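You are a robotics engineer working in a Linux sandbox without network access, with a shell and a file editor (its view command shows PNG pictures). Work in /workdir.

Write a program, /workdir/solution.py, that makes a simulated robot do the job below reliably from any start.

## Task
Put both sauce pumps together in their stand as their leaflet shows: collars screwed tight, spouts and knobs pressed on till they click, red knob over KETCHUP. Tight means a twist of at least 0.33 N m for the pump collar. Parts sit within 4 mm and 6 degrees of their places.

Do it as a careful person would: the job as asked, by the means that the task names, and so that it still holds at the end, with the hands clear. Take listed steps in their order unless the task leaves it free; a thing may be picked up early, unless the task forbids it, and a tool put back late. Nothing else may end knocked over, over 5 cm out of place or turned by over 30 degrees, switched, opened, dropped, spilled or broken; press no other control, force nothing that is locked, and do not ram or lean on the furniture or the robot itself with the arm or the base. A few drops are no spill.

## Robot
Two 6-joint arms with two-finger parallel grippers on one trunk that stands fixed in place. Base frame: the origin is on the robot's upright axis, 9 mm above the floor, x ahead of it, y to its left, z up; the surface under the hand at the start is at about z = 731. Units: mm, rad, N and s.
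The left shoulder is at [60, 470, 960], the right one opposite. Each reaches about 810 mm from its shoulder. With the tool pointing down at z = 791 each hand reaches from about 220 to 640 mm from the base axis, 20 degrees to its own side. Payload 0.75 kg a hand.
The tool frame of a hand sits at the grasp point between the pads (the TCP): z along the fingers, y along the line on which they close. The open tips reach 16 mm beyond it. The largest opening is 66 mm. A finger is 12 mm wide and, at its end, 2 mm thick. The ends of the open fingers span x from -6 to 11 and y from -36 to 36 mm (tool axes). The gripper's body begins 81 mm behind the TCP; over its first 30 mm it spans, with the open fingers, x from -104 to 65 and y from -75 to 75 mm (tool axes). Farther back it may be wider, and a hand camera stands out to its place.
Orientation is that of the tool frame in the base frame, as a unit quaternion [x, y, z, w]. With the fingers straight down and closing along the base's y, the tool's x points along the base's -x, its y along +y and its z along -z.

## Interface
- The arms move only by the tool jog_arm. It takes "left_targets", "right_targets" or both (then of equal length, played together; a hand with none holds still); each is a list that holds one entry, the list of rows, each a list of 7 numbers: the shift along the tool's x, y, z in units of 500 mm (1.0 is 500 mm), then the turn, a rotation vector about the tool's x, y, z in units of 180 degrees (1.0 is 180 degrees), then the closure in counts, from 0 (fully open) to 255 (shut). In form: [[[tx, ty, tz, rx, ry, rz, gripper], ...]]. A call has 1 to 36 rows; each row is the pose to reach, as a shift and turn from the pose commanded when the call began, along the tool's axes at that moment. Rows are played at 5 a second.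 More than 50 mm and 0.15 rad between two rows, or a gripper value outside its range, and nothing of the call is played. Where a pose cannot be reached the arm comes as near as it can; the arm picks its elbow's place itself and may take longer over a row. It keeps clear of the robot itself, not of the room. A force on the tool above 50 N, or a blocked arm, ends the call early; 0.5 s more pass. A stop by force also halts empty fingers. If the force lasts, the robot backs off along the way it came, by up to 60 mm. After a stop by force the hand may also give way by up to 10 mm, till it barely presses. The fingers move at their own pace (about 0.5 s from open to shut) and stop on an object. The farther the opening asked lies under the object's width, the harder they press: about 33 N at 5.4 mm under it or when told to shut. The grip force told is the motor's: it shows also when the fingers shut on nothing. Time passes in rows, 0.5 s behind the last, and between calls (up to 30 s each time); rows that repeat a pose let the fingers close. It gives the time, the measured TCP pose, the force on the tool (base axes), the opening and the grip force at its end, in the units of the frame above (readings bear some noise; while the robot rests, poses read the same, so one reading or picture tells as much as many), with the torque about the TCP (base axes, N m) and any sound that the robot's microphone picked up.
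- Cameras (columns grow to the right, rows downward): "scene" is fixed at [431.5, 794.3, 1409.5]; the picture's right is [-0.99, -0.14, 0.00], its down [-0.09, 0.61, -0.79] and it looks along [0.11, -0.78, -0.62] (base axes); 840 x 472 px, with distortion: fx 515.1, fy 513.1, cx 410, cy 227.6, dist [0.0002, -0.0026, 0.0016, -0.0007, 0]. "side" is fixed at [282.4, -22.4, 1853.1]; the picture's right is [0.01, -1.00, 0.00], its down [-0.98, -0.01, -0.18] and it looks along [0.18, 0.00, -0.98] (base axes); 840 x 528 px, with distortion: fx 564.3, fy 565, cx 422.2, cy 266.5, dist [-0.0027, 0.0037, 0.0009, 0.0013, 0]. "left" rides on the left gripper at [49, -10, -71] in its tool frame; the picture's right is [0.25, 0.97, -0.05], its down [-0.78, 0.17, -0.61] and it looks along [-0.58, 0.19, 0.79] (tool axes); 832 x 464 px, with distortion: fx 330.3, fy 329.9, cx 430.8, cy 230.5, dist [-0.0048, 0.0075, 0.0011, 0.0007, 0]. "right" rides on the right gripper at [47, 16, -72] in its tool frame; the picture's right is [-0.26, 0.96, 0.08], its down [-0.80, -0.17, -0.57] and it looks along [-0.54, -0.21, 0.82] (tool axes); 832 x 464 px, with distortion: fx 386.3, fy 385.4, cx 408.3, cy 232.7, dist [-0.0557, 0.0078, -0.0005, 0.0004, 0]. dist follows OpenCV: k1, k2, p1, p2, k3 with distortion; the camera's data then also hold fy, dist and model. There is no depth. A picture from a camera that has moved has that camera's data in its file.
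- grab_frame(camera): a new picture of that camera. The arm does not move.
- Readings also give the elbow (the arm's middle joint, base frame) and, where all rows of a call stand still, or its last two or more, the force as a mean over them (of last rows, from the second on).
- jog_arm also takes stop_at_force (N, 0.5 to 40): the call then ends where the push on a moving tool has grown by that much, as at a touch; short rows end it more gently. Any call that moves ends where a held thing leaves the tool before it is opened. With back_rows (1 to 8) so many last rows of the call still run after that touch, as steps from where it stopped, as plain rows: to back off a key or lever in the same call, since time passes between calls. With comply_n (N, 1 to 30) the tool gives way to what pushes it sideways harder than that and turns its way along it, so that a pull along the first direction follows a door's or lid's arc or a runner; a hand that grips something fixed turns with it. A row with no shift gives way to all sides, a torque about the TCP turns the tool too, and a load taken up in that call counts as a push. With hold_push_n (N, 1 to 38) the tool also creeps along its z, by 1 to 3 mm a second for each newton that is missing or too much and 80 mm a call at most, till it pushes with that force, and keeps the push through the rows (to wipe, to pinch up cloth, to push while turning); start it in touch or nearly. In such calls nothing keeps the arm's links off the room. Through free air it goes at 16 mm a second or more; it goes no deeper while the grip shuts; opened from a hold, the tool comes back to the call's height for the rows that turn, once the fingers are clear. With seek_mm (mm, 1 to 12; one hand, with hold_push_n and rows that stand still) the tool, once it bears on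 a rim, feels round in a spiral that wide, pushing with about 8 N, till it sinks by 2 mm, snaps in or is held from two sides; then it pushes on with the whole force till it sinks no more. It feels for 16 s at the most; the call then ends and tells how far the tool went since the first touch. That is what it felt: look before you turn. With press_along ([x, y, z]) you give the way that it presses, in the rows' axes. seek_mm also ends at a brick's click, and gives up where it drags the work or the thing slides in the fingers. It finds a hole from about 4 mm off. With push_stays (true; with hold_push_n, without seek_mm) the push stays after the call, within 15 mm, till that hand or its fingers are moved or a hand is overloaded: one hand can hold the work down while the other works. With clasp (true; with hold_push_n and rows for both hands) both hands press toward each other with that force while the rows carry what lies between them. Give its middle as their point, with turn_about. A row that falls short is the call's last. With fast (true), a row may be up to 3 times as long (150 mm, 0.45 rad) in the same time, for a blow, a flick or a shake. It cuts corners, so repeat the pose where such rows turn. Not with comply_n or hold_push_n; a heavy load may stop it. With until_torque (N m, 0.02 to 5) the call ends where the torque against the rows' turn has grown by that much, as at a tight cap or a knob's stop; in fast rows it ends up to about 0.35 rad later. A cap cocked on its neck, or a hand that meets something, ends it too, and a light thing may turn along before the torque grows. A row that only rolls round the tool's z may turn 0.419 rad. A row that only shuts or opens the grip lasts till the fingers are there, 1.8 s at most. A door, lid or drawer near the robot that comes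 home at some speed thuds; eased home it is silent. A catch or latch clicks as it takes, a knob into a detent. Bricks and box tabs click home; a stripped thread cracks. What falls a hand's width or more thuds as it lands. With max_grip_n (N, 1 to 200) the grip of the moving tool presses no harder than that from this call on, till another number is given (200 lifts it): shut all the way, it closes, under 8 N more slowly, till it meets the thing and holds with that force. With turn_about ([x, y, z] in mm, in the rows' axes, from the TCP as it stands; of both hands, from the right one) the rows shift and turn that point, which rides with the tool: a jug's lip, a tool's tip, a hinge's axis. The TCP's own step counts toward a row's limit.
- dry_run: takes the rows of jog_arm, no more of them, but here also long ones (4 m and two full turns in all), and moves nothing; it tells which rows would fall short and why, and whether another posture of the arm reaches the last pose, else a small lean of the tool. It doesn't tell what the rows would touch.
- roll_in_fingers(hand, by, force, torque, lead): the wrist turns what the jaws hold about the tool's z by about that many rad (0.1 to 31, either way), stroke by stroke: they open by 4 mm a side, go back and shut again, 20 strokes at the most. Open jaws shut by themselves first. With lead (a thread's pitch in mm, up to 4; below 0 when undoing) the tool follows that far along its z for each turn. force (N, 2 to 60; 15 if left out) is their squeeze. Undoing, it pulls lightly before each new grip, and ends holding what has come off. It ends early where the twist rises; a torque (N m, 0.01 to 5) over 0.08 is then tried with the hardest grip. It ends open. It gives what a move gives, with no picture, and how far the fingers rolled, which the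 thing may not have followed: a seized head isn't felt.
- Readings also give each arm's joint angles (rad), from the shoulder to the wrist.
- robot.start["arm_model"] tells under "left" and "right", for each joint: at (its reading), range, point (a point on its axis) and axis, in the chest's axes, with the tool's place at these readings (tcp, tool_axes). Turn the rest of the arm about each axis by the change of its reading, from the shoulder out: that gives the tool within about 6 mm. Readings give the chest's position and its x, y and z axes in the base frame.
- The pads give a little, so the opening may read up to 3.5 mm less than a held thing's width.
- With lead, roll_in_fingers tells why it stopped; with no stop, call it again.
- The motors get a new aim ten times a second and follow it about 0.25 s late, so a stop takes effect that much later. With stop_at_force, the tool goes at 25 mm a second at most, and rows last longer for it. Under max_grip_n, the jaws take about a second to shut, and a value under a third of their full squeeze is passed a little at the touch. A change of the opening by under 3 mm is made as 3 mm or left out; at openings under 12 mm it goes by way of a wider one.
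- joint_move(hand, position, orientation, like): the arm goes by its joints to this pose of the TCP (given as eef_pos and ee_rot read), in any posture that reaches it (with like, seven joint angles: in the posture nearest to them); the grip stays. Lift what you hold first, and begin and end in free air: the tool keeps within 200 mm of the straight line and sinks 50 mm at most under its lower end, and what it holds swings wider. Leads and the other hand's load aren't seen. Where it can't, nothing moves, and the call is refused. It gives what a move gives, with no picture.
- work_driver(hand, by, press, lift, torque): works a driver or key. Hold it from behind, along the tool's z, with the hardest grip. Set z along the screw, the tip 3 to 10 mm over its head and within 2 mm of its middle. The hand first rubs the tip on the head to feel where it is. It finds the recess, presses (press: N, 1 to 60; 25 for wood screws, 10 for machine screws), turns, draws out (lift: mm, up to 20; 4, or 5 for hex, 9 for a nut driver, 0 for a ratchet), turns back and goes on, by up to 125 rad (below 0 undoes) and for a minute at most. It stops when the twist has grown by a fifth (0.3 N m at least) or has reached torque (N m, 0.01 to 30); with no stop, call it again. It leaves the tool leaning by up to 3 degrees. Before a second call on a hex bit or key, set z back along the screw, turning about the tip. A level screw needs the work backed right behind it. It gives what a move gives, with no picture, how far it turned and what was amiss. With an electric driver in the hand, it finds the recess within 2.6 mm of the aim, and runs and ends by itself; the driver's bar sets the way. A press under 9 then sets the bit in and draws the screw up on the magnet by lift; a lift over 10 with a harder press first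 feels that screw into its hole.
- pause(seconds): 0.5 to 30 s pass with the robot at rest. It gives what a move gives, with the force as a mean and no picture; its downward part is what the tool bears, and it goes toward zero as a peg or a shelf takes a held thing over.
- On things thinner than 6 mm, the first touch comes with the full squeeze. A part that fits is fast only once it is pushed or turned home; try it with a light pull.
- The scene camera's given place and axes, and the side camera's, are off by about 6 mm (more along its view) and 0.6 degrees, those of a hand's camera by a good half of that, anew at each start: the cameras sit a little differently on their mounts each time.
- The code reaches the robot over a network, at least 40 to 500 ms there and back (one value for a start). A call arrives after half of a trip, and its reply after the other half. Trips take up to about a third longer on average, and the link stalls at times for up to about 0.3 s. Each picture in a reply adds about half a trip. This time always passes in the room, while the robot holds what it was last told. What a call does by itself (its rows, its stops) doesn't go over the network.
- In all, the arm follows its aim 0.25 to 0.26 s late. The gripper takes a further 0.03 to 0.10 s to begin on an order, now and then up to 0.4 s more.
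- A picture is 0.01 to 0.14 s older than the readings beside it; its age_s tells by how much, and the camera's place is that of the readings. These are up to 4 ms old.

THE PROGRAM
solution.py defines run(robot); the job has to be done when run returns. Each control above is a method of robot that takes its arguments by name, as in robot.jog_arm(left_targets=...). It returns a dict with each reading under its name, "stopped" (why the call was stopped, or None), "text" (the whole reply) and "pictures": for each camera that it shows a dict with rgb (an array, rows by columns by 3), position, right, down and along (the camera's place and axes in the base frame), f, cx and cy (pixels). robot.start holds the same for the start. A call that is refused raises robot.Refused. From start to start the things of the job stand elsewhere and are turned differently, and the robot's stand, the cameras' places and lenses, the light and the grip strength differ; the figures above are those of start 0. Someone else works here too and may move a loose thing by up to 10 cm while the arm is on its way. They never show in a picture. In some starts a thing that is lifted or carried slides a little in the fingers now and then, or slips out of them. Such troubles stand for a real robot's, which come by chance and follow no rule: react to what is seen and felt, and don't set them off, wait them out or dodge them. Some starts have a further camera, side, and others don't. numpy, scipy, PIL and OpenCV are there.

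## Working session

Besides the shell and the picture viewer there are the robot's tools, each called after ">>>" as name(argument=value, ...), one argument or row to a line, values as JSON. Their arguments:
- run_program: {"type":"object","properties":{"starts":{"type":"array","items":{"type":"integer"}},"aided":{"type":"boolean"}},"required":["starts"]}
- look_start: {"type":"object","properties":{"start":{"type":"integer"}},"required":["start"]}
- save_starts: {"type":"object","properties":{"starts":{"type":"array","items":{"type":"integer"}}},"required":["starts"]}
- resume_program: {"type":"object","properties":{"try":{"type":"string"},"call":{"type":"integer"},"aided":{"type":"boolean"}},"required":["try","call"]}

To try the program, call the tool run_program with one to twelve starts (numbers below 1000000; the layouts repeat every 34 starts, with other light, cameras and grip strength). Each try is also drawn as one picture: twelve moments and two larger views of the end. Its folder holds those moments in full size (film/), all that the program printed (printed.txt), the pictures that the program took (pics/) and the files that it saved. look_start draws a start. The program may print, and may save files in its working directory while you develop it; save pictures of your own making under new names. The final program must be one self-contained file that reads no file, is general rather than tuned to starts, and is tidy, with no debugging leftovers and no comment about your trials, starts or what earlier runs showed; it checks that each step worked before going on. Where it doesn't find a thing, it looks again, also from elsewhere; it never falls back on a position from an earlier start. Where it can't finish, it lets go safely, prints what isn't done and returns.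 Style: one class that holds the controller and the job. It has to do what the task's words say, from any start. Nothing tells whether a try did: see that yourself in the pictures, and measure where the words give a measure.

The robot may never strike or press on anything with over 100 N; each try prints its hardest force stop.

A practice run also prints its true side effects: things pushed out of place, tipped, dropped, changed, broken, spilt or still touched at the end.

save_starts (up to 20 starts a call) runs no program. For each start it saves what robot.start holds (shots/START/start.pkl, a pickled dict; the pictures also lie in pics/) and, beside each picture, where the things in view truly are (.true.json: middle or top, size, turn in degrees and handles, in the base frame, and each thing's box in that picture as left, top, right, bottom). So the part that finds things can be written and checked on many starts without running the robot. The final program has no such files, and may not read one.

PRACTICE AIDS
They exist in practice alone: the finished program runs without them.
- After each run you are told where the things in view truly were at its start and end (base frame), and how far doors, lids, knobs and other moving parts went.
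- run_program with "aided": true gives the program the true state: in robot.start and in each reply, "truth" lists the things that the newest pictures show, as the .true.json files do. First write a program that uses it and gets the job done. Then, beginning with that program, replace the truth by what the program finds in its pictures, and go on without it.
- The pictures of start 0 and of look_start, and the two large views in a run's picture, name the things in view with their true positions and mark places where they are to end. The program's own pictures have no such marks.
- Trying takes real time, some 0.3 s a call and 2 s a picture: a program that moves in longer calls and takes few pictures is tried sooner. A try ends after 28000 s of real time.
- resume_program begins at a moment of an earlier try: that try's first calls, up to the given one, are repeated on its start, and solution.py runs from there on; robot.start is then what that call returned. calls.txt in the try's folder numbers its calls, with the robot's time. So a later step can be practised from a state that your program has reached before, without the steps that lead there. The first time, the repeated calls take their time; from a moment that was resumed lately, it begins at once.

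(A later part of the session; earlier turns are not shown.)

```bash
cd /workdir && cat code/d_parts.py code/g_plan.py
```

```text
# ------------------------------------------------------------------------------------------------ the parts

TABLE_Z, ROUND = -10, 24
COMPASS = about(Z, 2.4 * np.arange(96)) @ about(Y, np.arccos(np.linspace(-.99, .99, 96))) @ Z


def solid(z0, z1, outer=0, inner=-9999, at=(0, 0), half=(0, 0)):
    """What lies between two heights and between two distances from a rectangle."""
    return Record(at=np.array([*at, (z0 + z1) / 2], "f"), half=np.array([*half, (z1 - z0) / 2], "f"),
                  inner=inner, outer=outer)


def distance_to(body, points):
    def corner(a, b):
        return np.hypot(np.maximum(a, 0), np.maximum(b, 0)) + np.minimum(np.maximum(a, b), 0)

    x, y, z = (np.abs(points[..., k] - body.at[k]) - body.half[k] for k in range(3))
    radius = corner(x, y)
    return corner(np.maximum(radius - body.outer, body.inner - radius), z)


SOLIDS = {
    "stand": [solid(0, 84.2, half=(59.4, 111.8)), solid(0, 11.5, 0, -2.9, (TRAY_X, 0), (31.6, 107)),
              solid(0, 8.1, at=(-32.6, 0), half=(92, 111.8))],
    "mat": [solid(0, height, outer, at=(x, y)) for x, y, outer, _, height in HOLDERS],
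    "ground": [solid(-99, -1.5, at=(-19.9, 0), half=(159.9, 410.2)), solid(-999, TABLE_Z - 1.5, half=(999, 999))],
    "leaflets": [solid(0, 315, at=(95, 0), half=(105, 480))],
    "platform": [solid(0, 838, half=(205, 720))],
    "pan": [solid(0, 14, 5, 2.1, half=(21.5, 95)), solid(0, 3, 4, half=(21.5, 95))],
    "grate": [solid(0, 16, half=(21.5, 94.5))],
    "jar": [solid(0, 92, 7, 4.4, half=(43, 38)), solid(0, 3, 6, half=(43, 38))],
    "lid": [solid(6, 8.1, half=(52, 47)), solid(0, 6, 0, -2, half=(45.5, 40.5)),
            solid(8, 24.6, 18.9, at=(NECK_X, 0)), solid(8, 22.5, 10.4, at=(SOCKET_X, 0))],
    "barrel": [solid(0, 85, 13.7), solid(85, 95, 17.5, 12)],
    "ball": [solid(0, 16, 7.5)],
    "spring": [solid(0, 50, 10)],
    "plunger": [solid(0, 13, 10.3), solid(13, 73, 5.9)],
    "collar": [solid(0, 26.5, 24.4)],
    "knob": [solid(0, 15, 13.9), solid(15, 30, 21)],
    "spout": [solid(14.3, 33, 8.5), solid(0, 52, 4.65), solid(47.6, 57, 4.65, at=(-30, 0), half=(26, 0)),
              solid(33.7, 50, 4.65, at=(-62, 0))],
}


def grips(point, width, azimuths=(0,), tilts=range(-170, 181, 10), banks=(0,), beyond=8, lowest=-99, cost=0, play=9):
    """Grips that pinch a part at a point, with the tips so far beyond it but not under a lowest height.

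    Each is (pose of the tips in the part, width, opening on the way there, cost); the angles are in degrees.
    """
    found = []
    for azimuth, tilt, bank in itertools.product(azimuths, tilts, banks):
        T = pose(tool_axes(azimuth * DEG, tilt * DEG, bank * DEG), point) @ pose(at=beyond * Z)
        rise = max(lowest - T[2, 3] + 5 * abs(T[2, 0]), 0)
        for extra, more in ((play, 0), (.6 * play, .8))[:1 + (play > 6)]:
            found.append((shifted(T, rise * Z), width, min(width + 2 * extra, WIDE_OPEN), cost + more))
    return found


def edge_grips(x, y, thickness):
    """Grips on both faces of a flat part at a point of its edge."""
    found = grips((np.hypot(x, y), 0, thickness / 2), thickness, (90,), range(-60, 61, 15), (90,), beyond=3, cost=4, play=6)
    return [(pose(about(Z, np.arctan2(y, x))) @ tips, *rest) for tips, *rest in found]


def resting(shape, ups):
    """Poses in which a mesh touches the ground over the origin, each with one of some directions pointing up."""
    return np.array([pose(R, -(R @ shape.middle) * [1, 1, 0] - (shape.V @ R[2]).min() * Z)
                     for R in (aligning(np.array(up, float), Z) for up in ups)])


def visibility(shape, dots):
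    """For each direction of the compass, which of some dots on a mesh can be seen from there."""
    found = []
    for way in COMPASS:
        M = pose(aligning(way, -Z), 250 * Z) @ pose(at=-shape.middle)
        points = apply(M, dots)
        found.append(cast([(shape, M)], points / points[:, 2:])[0] > points[:, 2] - .5)
    return np.array(found)


def part_kind(name, host, seat, mouth, drop, turns, ups, holds, pushes=()):
    """What is known of a kind of part.

    It belongs at a seat in its host. On the way down it first meets the assembly at the height of its mouth
    above that seat, and it is let go at the height of its drop. It looks the same so many times in a turn about
    z, and it can rest with any of the ups pointing up. It is carried with one of the holds and put in with up to its
    force, after which it may stand proud by some mm; a push fit is then pressed home with one of the pushes.
    """
    shape, random = MESHES[name], np.random.default_rng(0)
    likes = pose(about(Z, np.arange(turns) * 2 * np.pi / turns))
    flips = {"ball": np.arange(0, 71, 10), "spring": np.array([0, 180])}.get(name, np.zeros(1))
    likes = (likes[:, None] @ swung(np.eye(4), about(Y, -flips * DEG), shape.middle)).reshape(-1, 4, 4)
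    corners = shape.V[shape.F]
    area = norm(np.cross(corners[:, 1] - corners[:, 0], corners[:, 2] - corners[:, 0]))
    share = area / np.bincount(shape.labels, area)[shape.labels] ** .7
    face = np.searchsorted(np.cumsum(share), (np.arange(96) + .5) / 96 * share.sum())
    dots = (corners[face] * random.dirichlet([1, 1, 1], 96)[..., None]).sum(1)
    cloud = (corners[:, None] * random.dirichlet([.4] * 3, (len(corners), 24))[..., None]).sum(2).reshape(-1, 3)
    cloud = cloud[np.unique((cloud / (3 + shape.radius / 6)).round(), True, axis=0)[1]]
    pieces = np.unique(ALIKE[shape.labels])
    extremes = [V[(V @ COMPASS[::3].T).argmax(0)] for V in (corners[ALIKE[shape.labels] == piece].reshape(-1, 3) for piece in pieces)]
    worth = np.full(256, .3 if name == "stand" else -.15)
    worth[[L.room, L.mat]], worth[[L.robot, BEYOND]], worth[np.isin(ALIKE, ALIKE[shape.labels])] = -1, 0, .6
    holds, pushes = (Record(**dict(zip(("tips", "widths", "openings", "costs"), map(np.array, zip(*rows))))) if rows else None
                     for rows in (holds, pushes))
    return Record(name=name, host=host, seat=np.array(seat, float), mouth=mouth, drop=drop, turns=turns, likes=likes,
                  proud={"plunger": 36, "collar": 15, "knob": 9, "spout": 10}.get(name, 2.6),
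                  force={"plunger": 34, "knob": 10, "spout": 10}.get(name, 0),
                  bays=(0,) if name in ("pan", "grate") else (1, -1), rests=resting(shape, ups), shape=shape,
                  worth=worth, pieces=pieces, corners=np.array(extremes), dots=dots, names=shape.labels[face], visible=visibility(shape, dots), cloud=cloud, holds=holds, pushes=pushes)


LEANS, BELOW, AROUND = range(-70, 71, 5), range(115, 246, 5), range(0, 360, 15)
TIPPED = [(*side, rise) for side in ((1, 0), (-1, 0), (0, 1), (0, -1)) for rise in (.85, .5)]
KINDS = {kind.name: kind for kind in (
    part_kind("pan", "stand", (TRAY_X, 0, 8.2), 3.3, 0, 2, [Z, -Z, X],
              sum((grips((-25.1, y, 10), 2.8, (90, 270), LEANS, lowest=5.5, cost=abs(y) / 15, play=5)
                   for y in (-40, -20, 0, 20, 40)), grips((0, 98.6, 10), 2.8, (0, 180), LEANS, lowest=5.5, cost=6, play=5))
              + sum((grips((0, y, 6), 53, (90, 270), beyond=3, cost=3, play=6) for y in (-30, 0, 30)), [])
              + edge_grips(21, 0, 14)),
    part_kind("grate", "pan", (0, 0, 3.3), 10.7, 5, 2, [Z, -Z, X],
              sum((grips((0, y, 13), 43, (90, 270), LEANS, lowest=8, cost=abs(y) / 10, play=5)
                   + grips((0, y, 6), 43, (90, 270), BELOW, beyond=4, play=5) for y in (-40, -20, 0, 20, 40)), [])
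              + edge_grips(18, 0, 16)),
    part_kind("jar", "stand", (0, BAY_Y, 8.2), 76, 0, 2, [Z, X, Y],
              grips((48.8, 0, 87), 2.4, (90, 270), LEANS, lowest=80.5, play=6)
              + grips((0, 43.8, 87), 2.4, (0, 180), LEANS, lowest=80.5, play=6)),
    part_kind("lid", "jar", (0, 0, 86.3), 6, 0, 1, [Z],
              grips((NECK_X, 0, 19), 37.4, AROUND, range(-40, 61, 10), beyond=7, lowest=10.5)
              + sum((grips((x, y, -1.3), 2, (0, 180), BELOW, beyond=3, play=6) for x in (-20, 0, 20) for y in (39.5, -39.5)), [])
              + edge_grips(0, 39, 8) + edge_grips(0, -39, 8) + edge_grips(45, 0, 8) + edge_grips(-46, 0, 8)),
    part_kind("barrel", "lid", (NECK_X, 0, -60.4), 85, 7, ROUND, [Z, (1, 0, .046), -Z],
              grips((0, 0, 90), 35, beyond=9, lowest=81) + grips((0, 0, 90), 35, beyond=2, cost=4)),
    part_kind("ball", "barrel", (0, 0, 6.7), 91, 91, ROUND, [Z],
              grips((0, 0, 8), 16, tilts=(0,), beyond=5.5)),
    part_kind("spring", "barrel", (0, 0, 8.3), 86.7, 60, ROUND, [Z, X],
              grips((0, 0, 41), 20, beyond=7.5)),
    part_kind("plunger", "barrel", (0, 0, 58.4), 36.6, 0, ROUND, [Z, (1, 0, -.075)],
              grips((0, 0, 58), 11.8, beyond=9) + grips((0, 0, 50), 11.8, beyond=5.5, cost=1),
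              grips((0, 0, 63), 11.8, beyond=9)),
    part_kind("collar", "lid", (NECK_X, 0, 12.3), 59, 8, ROUND, [Z, X, -Z],
              grips((0, 0, 15), 48.6, beyond=8)),
    part_kind("knob", "plunger", (0, 0, 60), 13, 2, ROUND, [Z, X, -Z, (.9, 0, .43)],
              grips((0, 0, 21), 42, beyond=8),
              grips((3, 0, 0), 0, tilts=range(10, 61, 10), beyond=0, lowest=31, play=0)),
    part_kind("spout", "lid", (SOCKET_X, 0, 8.2), 14.3, 2, 1, [(.08, 1, -.035), (.08, -1, -.035), Z],
              sum((grips((x, 0, 52.3), 9.3, banks=(90, -90), beyond=3.8, cost=5, play=7) for x in (-20, -40)),
                  grips((0, 0, 26), 17, AROUND, range(-90, 91, 10), beyond=6.5)),
              sum((grips((4, 0, 0), 9.3, (azimuth,), range(10, 81, 10), beyond=0, lowest=34.5, cost=abs(azimuth) / 3, play=6)
                   for azimuth in range(-20, 21, 5)), [])),
)}
HIDDEN = ("ball", "spring")
STAND = part_kind("stand", "mat", (0, 0, 0), 0, 0, 1, [Z], ())


def nearest_like(kind, W, like, scale=1):
    """Of the poses in which a part looks as at W, the one that is turned most like another."""
    if kind.name == "ball":
        return shifted(like, apply(W - like, kind.shape.middle * scale))
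    poses = W @ stretched(kind.likes, scale)
    W = poses[(poses[:, :3, :3] * like[:3, :3]).sum((1, 2)).argmax()]
    return W @ pose(about(Z, heading(inverse(W) @ like))) if kind.turns == ROUND else W


def likeness(kind, poses, views):
    """How well the labels in some views agree with a part at each of some poses in the mat's frame."""
    total = 0
    for view in views:
        M = inverse(view.camera.T) @ poses
        points = apply(M, kind.dots)
        rows, columns = pixels_at(view, flattened(points))
        found, clear = view.labels[rows, columns], points[..., 2] < view.depth[rows, columns] + 4
        front = clear & kind.visible[((inverse(M)[..., :3, 3] - kind.shape.middle) @ COMPASS.T).argmax(-1)]
        total = (total + (kind.worth[found] * clear).sum(-1) / (clear.sum(-1) + 2)
                 + .6 * (front & (found == kind.names)).sum(-1) / (front.sum(-1) + 1))
    return total


def coverage(kind, poses, views):
    """How well a part at each of some poses covers the hints in some views: pixels on the borders of its labels."""
    total, ways = 0, about(Z, np.arange(12) * np.pi / 6)[:, :2, 0].T.astype("f")
    for view in views:
        points = apply(inverse(view.camera.T) @ poses[:, None], kind.corners).astype("f")
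        nearest = points[..., 2].min(2)[:, view.pieces]
        outside = (view.hints @ ways - (flattened(points) @ ways).max(2)[:, view.pieces]).max(2) * nearest
        shows = (nearest > 15) & (nearest < view.depth[pixels_at(view, view.hints)] + 4)
        total = total + (shows / (1 + outside.clip(0) / (1 + kind.shape.radius / 25))).sum(1) / 40
    return total


def backed(T, by):
    """A tool pose drawn back, half along the fingers and half along z."""
    return shifted(T, unit(Z * np.sign(.3 - T[..., 2, 2:3]) - T[..., :3, 2]) * by)


    # --------------------------------------------------------------------------------------------- planning

    def grips_of(self, holds):
        return stretched(holds.tips, self.scale) @ pose(at=-TIPS)

    def crowding(self, tools, openings, obstacles, lenient=False):
        """The cost of being near to things, at tool poses and on the way there."""
        cost = np.zeros(len(tools))
        for back, opening in itertools.product((0, 14, 34), np.unique(openings)):
            i = np.flatnonzero((openings == opening) & np.isfinite(cost))
            room = self.room(backed(tools[i], back), hand_balls(opening * self.scale), obstacles, 12)
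            cost[i] = np.maximum(cost[i], np.where(room < .5 - 2 * lenient, np.inf,
                                                   8 * np.exp(-room.clip(-2) / 2.5) - .06).sum(0))
        return cost

    def strain(self, arm, tools, lift, lenient=False):
        """The cost of tool poses to an arm that must also lift them and draw them back."""
        cost, i = np.full(len(tools), np.inf), np.flatnonzero(tools[:, 2, 2] < .1)
        i = i[norm(tools[i, :3, 3] - HAND * tools[i, :3, 2] - arm.shoulder) < norm(UPPER_ARM) + FOREARM]
        q, margin = joints(arm.shoulder, tools[i])
        moved, margins = joints(arm.shoulder, np.array([shifted(tools[i], lift * Z), backed(tools[i], 45)]), q)
        margin, bend = np.minimum(margin, margins.min(0)), (np.r_[q[None], moved][..., 4] * np.sign(q[:, 4])).min(0)
        cost[i] = np.where(margin < -.03 * lenient, np.inf, 1.5 * np.exp(-margin.clip(-1) / .06) + 6 * np.exp(-bend.clip(0) / .14)
                           + .15 * (q[:, 3] ** 2 + q[:, 5] ** 2) + 2 * (1 + tools[i, 2, 2]) ** 2)
        return cost

    def holds(self, arm, part, places, grips, openings, lift, lenient=False):
        """For each place of a part and each grip, the least cost of holding it so, and the tool's pose."""
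        tools = places[:, None, None] @ stretched(part.kind.likes, self.scale) @ grips[:, None]
        shape, tools = tools.shape[:3], tools.reshape(-1, 4, 4)
        cost = self.strain(arm, tools, lift, lenient)
        i = np.flatnonzero(np.isfinite(cost))
        cost[i] += self.crowding(tools[i], np.broadcast_to(openings[:, None], shape).ravel()[i], self.obstacles(part),
                                 lenient)
        best = cost.reshape(shape).argmin(2) + np.arange(0, len(cost), shape[2]).reshape(shape[:2])
        return cost[best], tools[best]

    def spots(self, part, tipped=False):
        """Poses in which a part can be laid down: in the open, a spout also in a holder, at a pinch just as it is held.

        A tipped part is stood on its edge so that it settles right side up.
        """
        kind, mat, obstacles, arm = part.kind, self.pose_of(self.mat), self.obstacles(part), part.parent.arm
        rests = kind.rests[:2 if kind.turns == ROUND or kind.name == "spout" else 1]
        if tipped:
            rests = resting(kind.shape, TIPPED)
        if arm and arm.tries > 3:
            R, balls = (inverse(mat) @ self.pose_of(part))[:3, :3], self.load(arm)
            lowest = (apply(pose(R) @ inverse(part.T), balls[:, :3])[:, 2] - balls[:, 3]).min()
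            rests = [pose(R, -(R @ kind.shape.middle) * [1, 1, 0] - lowest / self.scale * Z)]

        def room(poses, balls, *ignored):
            things = [thing for thing in obstacles if thing[0] not in ("ground", *ignored)]
            return self.room(mat @ stretched(poses, self.scale), np.insert(balls, 3, 0, axis=1), things, rim + 70).min(0)

        points = np.array(list(itertools.product(range(-290, 100, 15), range(-400, 401, 20), [0.])))
        points[:, 2], rim = self.ground(points), min(kind.shape.radius, 65) + 12
        points = points[np.ptp(self.ground(points[:, None] + rim * np.array([X, Y, -X, -Y, 0 * Z])), axis=1) == 0]
        openness = room(pose(at=points), np.outer([10, 60], Z))
        points = points[np.unique([(norm(apply(mat, points)[:, :2] - wish) - 5 * openness).argmin()
                                   for wish in ((340, 0), (380, 260), (380, -260))])]
        poses = np.array([pose(about(Z, azimuth * DEG), point) @ rest for point in points for rest in rests
                          for azimuth in range(0, 360 // kind.turns if abs(rest[2, 2]) > .99 else 360, 30)])
        poses = poses[(np.ptp(self.ground(apply(poses, kind.cloud)), axis=1) == 0) & (room(poses, kind.cloud) > 15)]
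        if kind.name == "spout":
            upright = np.array([pose(about(Z, azimuth * DEG), (x, y, 0)) for x, y, *_ in HOLDERS[3::5]
                                for azimuth in range(0, 360, 30)])
            poses = np.r_[poses, upright[room(upright, kind.cloud, "mat") > 10]]
        return mat @ stretched(poses, self.scale)

    def plan(self, part, goals, patience):
        """The cost, arm and grip for taking a part to one of some poses, and the spot where it is laid down first, if any."""
        kind, grips, openings = part.kind, self.grips_of(part.kind.holds), part.kind.holds.openings
        own = kind.holds.costs + self.crowding(grips, openings, [(kind.name, np.eye(4), self.scale)]) / 2
        own += 3 * max(part.misses - 1, 0) * self.random.random(len(own))

        def costs(places, lift, wanted):
            found = np.full((len(places), 2, len(grips)), np.inf)
            for number, arm in enumerate(self.arms):
                i = np.flatnonzero(np.isfinite(np.broadcast_to(wanted, (2, len(grips)))[number]))
                if len(i) and len(places):
                    found[:, number, i] = self.holds(arm, part, places, grips[i], openings[i], lift)[0]
            return found

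        start = costs(self.pose_of(part)[None], 35, own)[0] + own
        end = costs(goals, kind.mouth - kind.drop + 14, own).min(0, initial=np.inf)
        totals, spots = (start + end)[None], []
        if not totals.min() < start.min() + (end + own).min() + patience and np.isfinite(start.min() + end.min()):
            spots = self.spots(part)
            for wanted in (np.minimum(start, end), own):
                between, onward = costs(spots, 30, wanted), end
                for _ in range(3):
                    via = between + (between + own + onward).min((1, 2), keepdims=True) + patience
                    onward = np.minimum(end, via.min(0, initial=np.inf))
                totals = start + np.r_[end[None], via]
                if totals.min() < 30 + patience:
                    break
        spot, number, grip = np.unravel_index(totals.argmin(), totals.shape)
        return Record(cost=totals.min(), arm=self.arms[number], grip=grip, spot=spots[spot - 1] if spot else None)
```

```bash
cd /workdir && cat code/f_move.py code/b_sight.py | cut -c1-200 && cat tools/dev.py
```

```text
    # ----------------------------------------------------------------------------------------------- moving

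    def note_pose(self, arm, reading, q):
        arm.reading, arm.q = reading, joints(arm.shoulder, reading, q)[0] if abs(q[4]) > .05 else q

    def listen(self, reply):
        self.clicks += any(sound in reply.get("text", "").partition("heard")[2] for sound in ("click", "snap"))
        return reply

    def note(self, reply):
        for arm in self.arms:
            at, quaternion, angles, arm.width, arm.force, arm.moment = (np.array(reply[f"{arm.hand}_{name}"]) for name in (
                "eef_pos", "ee_rot", "joint angles", "gripper_width", "contact_force", "moment"))
            self.note_pose(arm, pose(Rotation.from_quat(quaternion).as_matrix(), at),
                           np.delete(angles, 2) * np.where([1, 0, 0, 1, 0, 1], -SIDE[arm.hand], 1))
        self.moves += 1
        self.listen(reply)

    def play(self, arm, aims, pushing=False):
        """Sets the fingers, then commands the tool through poses; those of a push may lie out of reach."""
        rows, arm.last_opening = [arm.aim] * (1 + 2 * (arm.opening != arm.last_opening)), arm.opening
        for aim in aims:
            last, step = rows[-1], gap(rows[-1], aim)
            count = int(max(norm(step[:3]) / .14, norm(step[3:]) / 47)) + 1
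            rows += [nudged(last, step * (k + 1) / count) for k in range(count)]
        while len(rows) > 1:
            steps = gap(np.eye(4), inverse(arm.aim) @ np.array(rows[1:37]))
            steps = steps[np.cumsum(norm(steps[:, :3]) > 2.9) == 0]
            targets = np.c_[steps[:, 3:] / 500, steps[:, :3] / np.pi, [round(255 - 255 * arm.opening / WIDE_OPEN)] * len(steps)]
            reply = self.robot.jog_arm(**{f"{arm.hand}_targets": [targets.tolist()]}, max_grip_n=arm.squeeze)
            self.note(reply)
            rows = rows[len(steps):]
            arm.aim = rows[0]
            if reply["stopped"] or "out of reach" in reply["text"] or norm((arm.aim - arm.reading)[:3, 3]) > 80:
                for each in self.arms:
                    each.aim, each.in_step = each.reading, False
                if pushing and not reply["stopped"]:
                    return
                raise RuntimeError(f"the {arm.hand} arm was {reply['stopped'] or 'left short of its aim'}")

    def drive(self, arm, path, push=None):
        """Takes the joints along a path, making up for sag and friction; in touch, with a push (N) at the tips."""
        if not arm.in_step:
            self.hop(arm, arm.q)
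        path = np.array(path) - self.offsets[arm.slot]
        (sag, play), steps, ways = sag_and_play(path), np.diff(np.r_[arm.q[None], path], axis=0), [np.zeros(6)]
        moving = np.abs(steps).sum(0) > LEAST_MOVE
        for step in steps:
            ways.append(np.clip(ways[-1] + 2 * step / LEAST_MOVE, -1, 1) * moving)
        aims = path - sag + ways[1:] * play + arm.trim
        if push is not None:
            aims += [np.r_[np.cross(apply(links(arm.shoulder, q)[3], TIPS), push), push] @ joint_twists(arm.shoulder, q)
                     / STIFFNESS for q in path]
        self.play(arm, links(arm.shoulder, np.r_[aims, aims[-1:]])[3], push is not None)
        if push is None and abs(arm.q[4]) > .15:
            free = span(links(arm.shoulder, path[-1])[3], arm.reading, 100) < 4
            arm.trim = np.clip(.85 * arm.trim + .3 * (path[-1] - arm.q) * moving * free, -.25 * DEG, .25 * DEG)

    def reach(self, arm, T, near=None):
        return joints(arm.shoulder, T @ inverse(arm.tool.T), self.angles(arm) if near is None else near)

    def trace(self, arm, tools):
        """The joint angles that take the tool on through a row of poses."""
        path = [self.angles(arm)]
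        for T in tools:
            path.append(self.reach(arm, T, path[-1])[0].clip(JOINT_LOW - .06, JOINT_HIGH + .06))
        if span(links(arm.shoulder, path[-1])[3] @ arm.tool.T, tools[-1]) > 1 + span(tools[0], tools[-1]) / 8:
            raise RuntimeError(f"the {arm.hand} arm does not reach that far")
        return path[1:]

    def glide(self, arm, T, pace=10, push=None):
        """Moves the tool in a straight line, by about so many mm a row; gives the step that is then missing."""
        here = self.pose_of(arm.tool)
        self.drive(arm, self.trace(arm, nudged(here, np.outer(eased(span(here, T) / pace), gap(here, T)))), push)
        return gap(self.pose_of(arm.tool), T)

    def close_in(self, arm, T, within=1., pace=10):
        """Glides and corrects until the tool is within so many mm of the pose; tells whether the way was free."""
        for _ in range(4):
            missing = self.glide(arm, T, pace)
            if norm(missing[3:]) > 7 or norm(missing * [60, 60, 60, 1, 1, .5]) < within:
                break
        return norm(missing[3:]) < 3.5

    def wiggle(self, arm, T):
        """Presses lightly toward a pose while the tool circles, so that a part slips off a rim and into its hole."""
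        angles = np.arange(18) * .8
        circle = np.c_[np.cos(angles), np.sin(angles), 0 * angles] * np.interp(angles, [0, 10, angles[-1]], [1, 3, 0])[:, None]
        self.drive(arm, self.trace(arm, shifted(T, circle)), -Z)

    def open_to(self, arm, opening):
        arm.opening = min(opening, WIDE_OPEN)
        self.play(arm, [])

    def room(self, tools, balls, obstacles, far):
        """For each solid and each tool pose, how far it stays from balls that ride with the tool, up to far."""
        groups = np.pad(balls, ((0, -len(balls) % 16), (0, 0)), "edge").reshape(-1, 16, 4).astype("f")
        centres, found = groups[..., :3].mean(1), [np.full(len(tools), far, "f")]
        reach = (norm(groups[..., :3] - centres[:, None]) + groups[..., 3]).max(1) + far
        for shape, W, size in obstacles:
            M = (inverse(W) @ tools / size).astype("f")
            coarse = apply(M, centres).astype("f")
            for body in SOLIDS[shape]:
                i, j = np.nonzero(distance_to(body, coarse) * size < reach)
                if len(i):
                    points = groups[j, :, :3] @ M[i, :3, :3].swapaxes(1, 2) + M[i, None, :3, 3]
                    found.append(found[0].copy())
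                    np.minimum.at(found[-1], i, (distance_to(body, points) * size - groups[j, :, 3]).min(1))
        return np.array(found)

    def obstacles(self, but=None):
        return [("platform", np.eye(4), 1), ("ground", self.pose_of(self.mat), self.scale)] + [
            (frame.shape, self.pose_of(frame), self.scale) for frame in self.frames
            if frame.shape in SOLIDS and frame.known and frame is not but and not (frame.parent and frame.parent.arm)]

    def load(self, arm):
        """Balls round a hand and what it holds, in the tool's frame."""
        balls = hand_balls(max(arm.width, arm.opening))
        if arm.held:
            balls = np.r_[balls, np.insert(apply(scaled(arm.held.T, self.scale), arm.held.kind.cloud), 3, 3, axis=1)]
        return balls

    def apart(self, arm, path, others):
        """For each posture of an arm, how far it stays from the other arm in any of its postures."""
        found = []
        for one, postures in ((arm, path), (arm.other, others)):
            balls = [(0, 0, -5, 40), (0, 40, -70, 55), (0, -40, -70, 55), (40, 0, -90, 42), (-70, 0, -120, 50),
                     (0, 0, -135, 50), (0, 0, -200, 55)]
            if one.held:
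                balls.append((*apply(one.held.T, one.held.kind.shape.middle), one.held.kind.shape.radius))
            balls, (_, fore, _, tool) = np.array(balls), links(one.shoulder, np.array(postures))
            found += [np.concatenate([apply(tool, balls[:, :3]), apply(fore, np.outer([60, 150, 230], X))], 1),
                      np.r_[balls[:, 3], 55, 55, 55]]
        own, radii, theirs, their_radii = found
        return (norm(own[:, :, None, None] - theirs) - radii[:, None, None] - their_radii).min((1, 2, 3))

    def routes(self, arm, start, goal):
        """Ways from one posture to another, the plainest first."""
        def raised(q, height):
            tool = links(arm.shoulder, q)[3][:3, 3]
            return q - np.eye(6)[1] * max(height - tool[2], 0) / max(norm(tool - arm.shoulder), 300)

        heights = links(arm.shoulder, np.array([start, goal]))[3][:, 2, 3]
        for height in heights.min() + np.array([0, 30, 60, 100, 140, 190, 250, 320]):
            yield [start, raised(start, height), raised((start + goal) / 2, height), raised(goal, height), goal]
        for number in range(60):
            via = [raised(q, height + self.random.uniform(20, 200)) + self.random.normal(0, number / 300, 6)
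                   for q, height in zip((start, goal), heights)]
            between = arm.parked + self.random.random() * ((via[0] + via[1]) / 2 - arm.parked)
            yield np.clip([start, via[0], between, via[1], goal], JOINT_LOW + [0, 0, .35, 0, 0, 0], JOINT_HIGH)

    def travel(self, arm, goal, other_is_busy=False):
        """Takes an arm to a posture on a way that keeps clear of everything; the other arm makes room unless it is busy."""
        start, balls, obstacles, best = self.angles(arm), self.load(arm), self.obstacles(), (np.inf,)
        if norm(goal - start) < .01:
            return
        for stops in self.routes(arm, start, goal):
            path = joint_line(stops, .018)
            tools = links(arm.shoulder, path)[3]
            room, way = self.room(tools, balls, obstacles, 30).min(0), np.r_[0, np.cumsum(span(tools[1:], tools[:-1], 100))]
            need = np.minimum(min(room[0], 8) - 2 + .2 * way, min(room[-1], 8) - 2 + .2 * (way[-1] - way)).clip(None, 28)
            lack = ((need - room) / (need.clip(0) + 6)).max(initial=0)
            if room.min() >= min(room[0], room[-1], 5) - 2:
                best = min(best, (way[-1] + 1500 * lack, path, room), key=lambda found: found[0])
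            if not lack:
                break
        if not np.isfinite(best[0]):
            raise RuntimeError(f"the {arm.hand} arm finds no free way")
        _, path, room = best
        gaps = self.apart(arm, path, [self.angles(arm.other)])
        if gaps.min() < min(gaps[0] - 3, 15) and goal is not arm.parked:
            if other_is_busy:
                return
            self.park(arm.other)
        changes = np.diff(path, axis=0)
        stretched_wrist = (np.abs(path[1:, 4]) < .2) & (norm(changes[:, 3:]) > .003)
        cuts = np.diff(stretched_wrist) | stretched_wrist[1:] & (norm(np.diff(changes, axis=0)) > .01)
        for leg in np.split(np.arange(len(changes)), np.flatnonzero(cuts) + 1):
            if stretched_wrist[leg[0]]:
                with contextlib.suppress(self.robot.Refused):
                    self.hop(arm, path[leg[-1] + 1] - self.offsets[arm.slot])
                    continue
            self.cruise(arm, path[leg[0]:leg[-1] + 2], room[leg[0]:leg[-1] + 2])

    def cruise(self, arm, path, room):
        """Drives along a path, slowly at its ends, with a part in hand and where there is little room."""
        tools = links(arm.shoulder, path)[3]
        steps = np.maximum(span(tools[1:], tools[:-1], 335), 200 * np.abs(np.diff(path, axis=0)).max(1)) + 1e-6
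        way = np.cumsum(steps) - steps / 2
        pace = np.minimum(5 * np.sqrt(np.minimum(way, steps.sum() - way)), 5 + 1.3 * np.minimum(room[1:], room[:-1]).clip(0))
        rows = np.r_[0, np.cumsum(steps / pace.clip(None, 26 if arm.held else 50))]
        marks = np.linspace(0, rows[-1], int(rows[-1]) + 2)[1:]
        self.drive(arm, np.transpose([np.interp(marks, rows, angles) for angles in path.T]))

    def hop(self, arm, q):
        """An absolute move by the joints: it passes a stretched wrist, and afterward the commanded pose is known exactly."""
        aim = links(arm.shoulder, q - sag_and_play(q)[0])[3]
        like = np.insert(q * np.where([1, 0, 0, 1, 0, 1], -SIDE[arm.hand], 1), 2, 0)
        self.note(self.robot.joint_move(hand=arm.hand, position=aim[:3, 3].tolist(), like=like.tolist(),
                                        orientation=Rotation.from_matrix(aim[:3, :3]).as_quat().tolist()))
        arm.aim, arm.in_step = aim, span(links(arm.shoulder, q)[3], arm.reading) < 30
        if not arm.in_step:
            raise RuntimeError(f"the {arm.hand} arm was held up")

    def park(self, arm):
        self.travel(arm, arm.parked)

    def make_room(self, arm, postures):
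        if self.apart(arm, postures, [self.angles(arm.other)]).min() < 15:
            self.park(arm.other)

    def watch(self, arm, point, others=(), rise=30, nearest=170):
        """Puts a hand where its camera sees a point from about so many degrees above, clear of the other's postures."""
        radial, others = np.arctan2(*(point - arm.shoulder)[1::-1]), [*others, self.angles(arm.other)]
        aside, above, distance = (grid.ravel() for grid in np.meshgrid(
            np.arange(-60, 61, 15), np.arange(15, 76, 10), nearest + np.array([0, 40, 90, 160])))
        R = tool_axes(radial + aside * DEG, (52 - above) * DEG)
        eyes = point - R @ arm.mount[:3, 2] * distance[:, None]
        postures, margin = self.reach(arm, pose(R, eyes - R @ arm.mount[:3, 3]), np.zeros(6))
        cost = np.abs(aside) / 40 + np.abs(above - rise) / 15 + distance / 60 + 99 * (margin < .03)
        arm.opening, tools = WIDE_OPEN, links(arm.shoulder, postures)[3]
        cost += 99 * (self.room(tools, self.load(arm), self.obstacles(), 30).min(0) < 28)
        cost += (99 if len(others) > 1 else 2) * (self.apart(arm, postures, others) < 18)
        ring = point + 14 * np.array([X, Y, -X, -Y, 0 * Z])
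        bodies = [(MESHES[shape], scaled(W, size)) for shape, W, size in self.obstacles() if shape in MESHES]
        bodies += [(MESHES["finger"], self.pose_of(finger)) for finger in arm.other.fingers]
        for k in itertools.takewhile(lambda k: cost[k] < min(cost.min() + 9, 60), np.argsort(cost)):
            to_camera = inverse(tools[k] @ arm.mount)
            points = apply(to_camera, ring)
            cost[k] += (cast([(shape, to_camera @ W) for shape, W in bodies], points / points[:, 2:])[0]
                        < points[:, 2] - 30).sum() + self.random.random() / 2 - 9
        if cost.min() > 50:
            return False
        self.travel(arm, postures[cost.argmin()], len(others) > 1)
        return span(tools[cost.argmin()], self.pose_of(arm.tool)) < 40

# ------------------------------------------------------------------------------------------------- pictures

CHANNELS = (32, 48, 64, 64, 64)
COLOUR_MIX = np.array([[1.4, 8, 0], [1.4, -8, -8], [1.4, 0, 8]], "f")
BEYOND = 255


def load_net():
    """The net's layers as (weights, bias); the weights are stored as whole steps."""
    shapes = [(48, 32), (288, 32)]
    for a, b in zip(CHANNELS, CHANNELS[1:]):
        shapes += [(4 * a, b), (9 * b, b), (9 * b, b)]
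    for a, b in zip(CHANNELS[::-1], CHANNELS[-2::-1]):
        shapes += [(a, b), (9 * b, b)]
    data, layers = io.BytesIO(lzma.decompress(base64.b85decode("".join(WEIGHTS.split())))), []
    for rows, columns in shapes + [(32, len(LABELS))]:
        step, bias = np.frombuffer(data.read(4 * columns), "<f2").astype("f").reshape(2, -1)
        layers.append((np.frombuffer(data.read(rows * columns), "i1").reshape(rows, columns) * step, bias))
    return layers


def segment(net, rgb):
    """The label of each pixel of an upright picture."""
    layers = iter(net)

    def relu(x):
        return np.maximum(x, 0)

    def mix(x):
        weights, bias = next(layers)
        return (x.reshape(-1, len(weights)) @ weights + bias).reshape(*x.shape[:2], -1)

    def convolve(x):
        (weights, bias), (h, w, c) = next(layers), x.shape
        flat, y = np.pad(x, ((1, 2), (1, 1), (0, 0))).reshape(-1, c), np.tile(bias, (h * (w + 2), 1))
        for k, tap in enumerate(weights.reshape(9, c, -1)):
            y += flat[k // 3 * (w + 2) + k % 3:][:len(y)] @ tap
        return y.reshape(h, w + 2, -1)[:, :w]

    height, width = rgb.shape[:2]
    x = np.pad(rgb, ((0, -height % 32), (0, -width % 32), (0, 0)), "edge").astype("f")
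    x = np.pad((np.sqrt(x / 255) - .62) @ COLOUR_MIX, ((1, 1), (1, 1), (0, 0)))
    x, finer = relu(convolve(relu(mix(np.lib.stride_tricks.sliding_window_view(x, (4, 4, 3))[::2, ::2])))), []
    for _ in CHANNELS[1:]:
        finer.append(x)
        x = relu(mix(x.reshape(x.shape[0] // 2, 2, x.shape[1] // 2, -1).swapaxes(1, 2)))
        x = relu(x + convolve(relu(convolve(x))))
    while finer:
        x = relu(finer.pop() + cv2.resize(mix(relu(x)), None, fx=2, fy=2))
        x = x + convolve(x)
    return cv2.resize(mix(x), None, fx=2, fy=2).argmax(2)[:height, :width].astype("u1")


def camera_pose(picture):
    axes = np.transpose([picture["right"], picture["down"], picture["along"]])
    return pose(turn(turn_vector(axes)), picture["position"])


def develop(net, picture):
    """A view: the picture as a pinhole camera would take it, with its labels."""
    rgb, focal, cx, cy = np.ascontiguousarray(picture["rgb"], "u1"), picture["f"], picture["cx"], picture["cy"]
    real, ideal = (np.array([[focal, 0, cx], [0, fy, cy], [0, 0, 1]]) for fy in (picture.get("fy", focal), focal))
    distortion = np.array(picture.get("dist", np.zeros(5)), float)
    maps = cv2.initUndistortRectifyMap(real, distortion, None, ideal, rgb.shape[1::-1], cv2.CV_32FC1)
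    rgb = cv2.remap(rgb, *maps, cv2.INTER_CUBIC, borderMode=cv2.BORDER_REPLICATE)
    quarters = round(np.arctan2(picture["right"][2], -picture["down"][2]) / (90 * DEG))
    labels = np.rot90(segment(net, np.rot90(rgb, quarters)), -quarters)
    labels = np.pad(np.where(labels == L.mustard, L.ketchup, labels)[3:-3, 3:-3], 3, constant_values=BEYOND)
    return Record(rgb=rgb, labels=labels, focal=focal, centre=np.array([cx, cy]), camera=None,
                  depth=np.broadcast_to(1e4, labels.shape))


def pixels_at(view, points):
    """The rows and columns of points (x, y) of the plane one unit before the camera."""
    column, row = np.moveaxis((points * view.focal + view.centre + .5).astype(int), -1, 0)
    return row.clip(0, view.labels.shape[0] - 1), column.clip(0, view.labels.shape[1] - 1)


def labels_at(view, points):
    return view.labels[pixels_at(view, points)]


def flattened(points):
    return points[..., :2] / np.maximum(points[..., 2:], 1)


def rays_through(view, rows, columns):
    return np.c_[(np.c_[columns, rows] - view.centre) / view.focal, np.ones(len(rows))]


def edge_offsets(view, edge, reach):
    """By how many pixels the borders in a view lie outside an outline, and how far each can be trusted."""
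    steps, each = reach[:, None] * np.linspace(-1, 1, 42), np.arange(len(reach))
    points = (edge.P[:, :2] / edge.P[:, 2:])[:, None] + edge.normal[:, None] * steps[..., None] / view.focal
    found = ALIKE[labels_at(view, points)]
    beyond = ALIKE[labels_at(view, points[:, 1:] + edge.normal[:, None] * 1.5 / view.focal)]
    inside = found == edge.inside[:, None]
    expected = (found[:, 1:] == edge.outside[:, None]) | (beyond == edge.outside[:, None])
    likely = expected | (np.maximum(beyond, found[:, 1:]) <= L.holder) & (edge.inside[:, None] > L.holder)
    middles = (steps[:, 1:] + steps[:, :-1]) / 2
    doubt = np.where(inside[:, :-1] & ~inside[:, 1:] & likely, np.abs(middles) + ~expected * reach[:, None] / 2, np.inf)
    best = doubt.argmin(1)
    trust = np.isfinite(doubt[each, best]) * np.where(expected[each, best], 1, .4)
    hidden = (found[:, 14:28] == BEYOND) | (found[:, 14:28] == L.robot) & (edge.inside[:, None] != L.robot)
    return middles[each, best], trust, hidden.any(1)


"""Development wrapper: logs calls, looks and states. Options in /workdir/dev.json."""
import sys,os,json,pickle,gzip,time,glob,traceback,shutil,functools,numpy as np
sys.path[:0]=['/workdir/build']
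import sol
from sol import *
np.set_printoptions(precision=1,suppress=True,linewidth=170)
def desc(T):z=T[:3,2];return f'{T[:3,3]} t{np.degrees(np.arccos(np.clip(-z[2],-1,1))):.0f} a{np.degrees(np.arctan2(z[1],z[0])):.0f}'
def pdesc(T):return f'{T[:3,3]} tilt {np.degrees(np.arccos(np.clip(T[2,2],-1,1))):.1f} yaw {np.degrees(heading(T)):.1f}'
def short(v):
    if isinstance(v,Record):
        if hasattr(v,'hand'):return v.hand
        if hasattr(v,'kind'):return f'{v.kind.name}#{getattr(v,"number",v.bay)}'
        if hasattr(v,'name'):return v.name
        if hasattr(v,'number'):return str(v.shape)
        return '{'+' '.join(f'{k}={short(x)}' for k,x in vars(v).items())+'}'
    if isinstance(v,np.ndarray):return desc(v) if v.shape==(4,4) else str(v) if v.size<8 else f'arr{v.shape}'
    if isinstance(v,(tuple,list)):return '('+','.join(short(x) for x in v[:6])+')'
    if isinstance(v,dict):return ','.join(map(str,v))
    if isinstance(v,float):return f'{v:.2f}'
    return str(v)
def save(c,path):
    d={k:v for k,v in vars(c).items() if k not in('robot','net')}
    d['views']=[Record(**{**vars(v),'depth':None}) for v in c.views]
    with gzip.open(path,'wb',1) as f:pickle.dump(d,f)
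def load(path,robot=None,cls=None):
    c=object.__new__(cls or PumpAssembly);vars(c).update(pickle.load(gzip.open(path)));c.robot=robot;c.net=sol.load_net()
    if not hasattr(c,'mat'):
        c.mat,c.stand=c.frames[:2];c.mat.shape,c.stand.shape='mat','stand';c.stand.T=np.eye(4);c.landmarks.pop(1);c.stand.kind,c.stand.bay,c.stand.fit=STAND,None,None;c.parts.insert(0,c.stand);c.surveyed=True;c.clicks=0
        for p in c.seated.values():
            if p.parent is c.mat:p.parent=c.stand
            if p.kind.name in('ball','spring'):p.T=pose(at=KINDS[p.kind.name].seat)
        for a in c.arms:a.squeeze=200;a.last_opening=a.opening
    if not hasattr(c,'moves'):
        c.moves=0
        for v in c.views:v.moves=-1
    for v in c.views:v.depth=np.broadcast_to(1e4,v.labels.shape)
    if not hasattr(c,'troubled'):c.troubled=False;c.wanted=c.arms[0].held or c.arms[1].held
    for p in c.parts:
        if not hasattr(p,"flat"):p.flat=True
        if not hasattr(p,'misses'):p.misses=0;p.doubted=False
        p.kind=KINDS.get(p.kind.name,STAND)
        if not hasattr(p,'home'):p.home=p.bay is not None;p.picks=p.turned=p.clicks=0
    return c
class Logged:
    def __init__(s,robot,n=0):s.r=robot;s.start=robot.start;s.n=n;s.t=robot.start.get('time',0);s.f=open('trace.txt','w',1);s.depth=0;s.log=open('calls.pkl','wb');s.looks=open('looks.pkl','wb');s.pic={};s.truth=None;s.mark=n;s.began=time.time();s.fits={}
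    def say(s,*a):print(f'{s.n:4} {s.t:6.1f} '+' '*s.depth,*a,file=s.f)
    c=None;plan=None
    def drop(s,k):
        """opens the fingers during a carry, once for each entry of OPT drops"""
        arm=next((a for a in (s.c.arms if s.c else []) if a.held and a.hand+'_targets' in k),None)
        if not arm or arm.opening or arm.held.shape not in OPT.get('drops',[]):return False
        if s.plan is None or s.plan[0] is not arm.held:s.plan=[arm.held,np.random.randint(4,42)]
        rows=k[arm.hand+'_targets'][0];at=s.plan[1];s.plan[1]-=len(rows)
        if at>=len(rows) or at>29:return False
        at=max(at,0);rows=(rows+rows[-1:]*3)[:at+3];g=int(max(255-255*(arm.width+12)/66,0))
        k[arm.hand+'_targets']=[rows[:at]+[r[:6]+[g] for r in rows[at:]]+rows[-1:]*4];OPT['drops'].remove(arm.held.shape);s.plan=None;return True
    def __getattr__(s,name):
        def call(**k):
            if s.n-s.mark>OPT.get('patience',130) or time.time()-s.began>60*OPT.get('minutes',70):raise SystemExit('dev limit')
            fake=name=='jog_arm' and s.drop(k)
            try:r=getattr(s.r,name)(**k)
            except s.r.Refused as e:s.say('REFUSED',name,e);raise
            if fake:r['stopped']='stopped: TEST DROP';s.mark=s.n
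            s.n+=1;s.t=r.get('time',s.t)
            for cam in r.get('pictures') or {}:s.pic[cam]=s.n
            if r.get('truth'):s.truth=r['truth']
            pickle.dump((s.n,name,k,{a:b for a,b in r.items() if a!='pictures'}),s.log);s.log.flush()
            ex=[l for l in r['text'].split('\n') if 'ound' in l and 'round' not in l or 'heard' in l or 'microph' in l]
            if r.get('stopped') or ex:s.say('!!',r.get('stopped'),*ex)
            return r
        return s.r.Refused if name=='Refused' else call
QUIET=set('''look_from get_clear loose blur neighbour in_the_way take onlookers point_ahead scale add_part listen add_frame loosen size angles base_of pose_of in_world in_frame hang twists belief believe in_sight fit take_in look ground guesses lay note_pose note play drive reach
 cruise trace room obstacles load apart routes grips_of crowding strain holds spots berth over stir check_grip grips_well advance check_held make_room run pictures persist steps seat pose_in fetch lower_in'''.split())
class Dev(PumpAssembly):
    def steps(c):return [(k,b) for k,b in super().steps() if not((k.name,b) in c.seated and c.seated[k.name,b].home) and k.name not in OPT.get('skip',[]) and b*OPT.get('bay',0)>=0]
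    def persist(c,times,step,*a):return True if step==c.survey and c.surveyed else super().persist(times,step,*a)
    def take_in(c,pictures,*a,**k):
        t=time.process_time();r=super().take_in(pictures,*a,**k);R=c.robot
        frames=[(f.shape,c.pose_of(f),c.size(f),getattr(f,'fit',None),f.number,bool(f.parent and f.parent.arm)) for f in c.frames if f.shape and f.known]
        for name,v in zip(pictures,c.views[-len(pictures):]):
            pickle.dump(dict(n=R.pic.get(name,0),name=name,pic={k:x for k,x in pictures[name].items() if k!='rgb'},labels=cv2.imencode('.png',v.labels)[1],C=c.pose_of(v.camera),frames=frames,truth=R.truth,
                             offsets=c.offsets,tools={a.hand:(c.pose_of(a.tool),float(a.width),c.angles(a)) for a in c.arms}),R.looks)
        R.looks.flush();R.fits={p.number:p.fit for p in c.parts};R.say('look',*pictures,f'stand {r:.2f}',' '.join(f'{p.kind.name[:3]}{p.number}:{p.fit:.2f}' for p in c.parts if p.fit is not None and (p.fit<.6 or p.parent.arm or p is getattr(c,'focus',None))),f'({time.process_time()-t:.1f}s)',
                              *[f'held {pdesc(c.pose_of(a.held))}' for a in c.arms if a.held]);return r
def traced(name):
    f=getattr(PumpAssembly,name)
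    def g(c,*a,**k):
        R=c.robot
        if name in OPT.get('keep',['put_in','insert','screw','seek','set_down','pick','push_home','recover']):
            vs=c.views;c.views=[Record(**{**vars(v),'rgb':None}) for v in vs] if c.seated else vs;save(c,f'state_{R.n:04}_{name}.pkl');c.views=vs
        if name=='approach':c.focus=a[1]
        if name in('put_in','screw','push_home'):
            R.mark=R.n;R.say('real',round((time.time()-R.began)/60,1))
            if name=='put_in' and a[0].name==OPT.get('until'):raise SystemExit('dev end')
        leaf=name in('glide','open_to','travel','hop','find','plan','choose','redness','inspect')
        if not leaf and name!='close_in':R.say(name,*map(short,a),*[f'{x}={short(y)}' for x,y in k.items()])
        R.depth+=1;t=time.process_time()
        try:r=f(c,*a,**k)
        except Exception as e:R.say('xx',name,repr(e)[:200]);raise
        finally:R.depth-=1
        t=time.process_time()-t;t=f'({t:.1f}s)' if t>.3 else ''
        if name=='glide':e=gap(a[1],c.pose_of(a[0].tool));R.say(name,a[0].hand,desc(a[1]),'err',e[3:],np.degrees(e[:3]),'F',a[0].force,'Mz',a[0].moment[2],'w',a[0].width,*map(short,k.values()))
        elif name=='open_to':R.say(name,a[0].hand,short(float(a[1])),'->',a[0].width)
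        elif name in('travel','hop'):R.say(name,a[0].hand,desc(c.pose_of(a[0].tool)),'err',gap(links(a[0].shoulder,a[1])[3],c.base_of(a[0].tool))[3:] if a[1:] else '',t)
        elif name=='find':R.say(name,short(a[0]),f'{a[0].fit:.2f}',pdesc(c.pose_of(a[0])),t)
        elif name=='inspect':
            if a[0].fit is not None and a[0].fit!=R.fits.get(a[0].number):R.say('refit',short(a[0]),f'{a[0].fit:.2f}',pdesc(c.pose_of(a[0])),t)
        elif leaf:R.say(name,*map(short,a),'->',short(r),t)
        elif r is not None and name not in('carry',) and not(name in('close_in','watch') and r):R.say(' ->',short(r))
        return r
    return g
OPT=json.load(open('/workdir/dev.json')) if os.path.exists('/workdir/dev.json') else {}
if '_start' in os.getcwd():OPT.update(OPT.get('per',{}).get(os.getcwd().split('_start')[1].split('_')[0],{}))
for n,f in vars(PumpAssembly).items():
    if callable(f) and n not in QUIET and n not in OPT.get('quiet',[]) and not n.startswith('_') and not isinstance(f,staticmethod):setattr(Dev,n,traced(n))
def run(robot):
    t0=time.process_time();open('code.py.txt','w').write(open('/workdir/build/sol.py').read().split('\nWEIGHTS = ')[0])
    if robot.start.get('time',0)>0:
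        here=os.getcwd().split('_start')[1].split('_')[0]
        path=[p for p in OPT['states'] if p.split('_start')[1].split('/')[0].split('_')[0]==here][0];R=Logged(robot,int(path.split('state_')[1][:4]));c=load('/workdir/runs/'+path,R,Dev)
    else:R=Logged(robot);c=Dev(R)
    R.c=c
    try:
        if OPT.get('script'):exec(open('/workdir/'+OPT['script']).read(),{**globals(),'c':c,'R':R})
        else:c.run()
    except SystemExit as e:R.say(e);print(e)
    except Exception:R.say(traceback.format_exc());print(traceback.format_exc()[-400:])
    save(c,f'state_{R.n:04}_end.pkl');print(f'calls {R.n} time {R.t:.0f} cpu {time.process_time()-t0:.0f} seated {len(c.seated)}')
```

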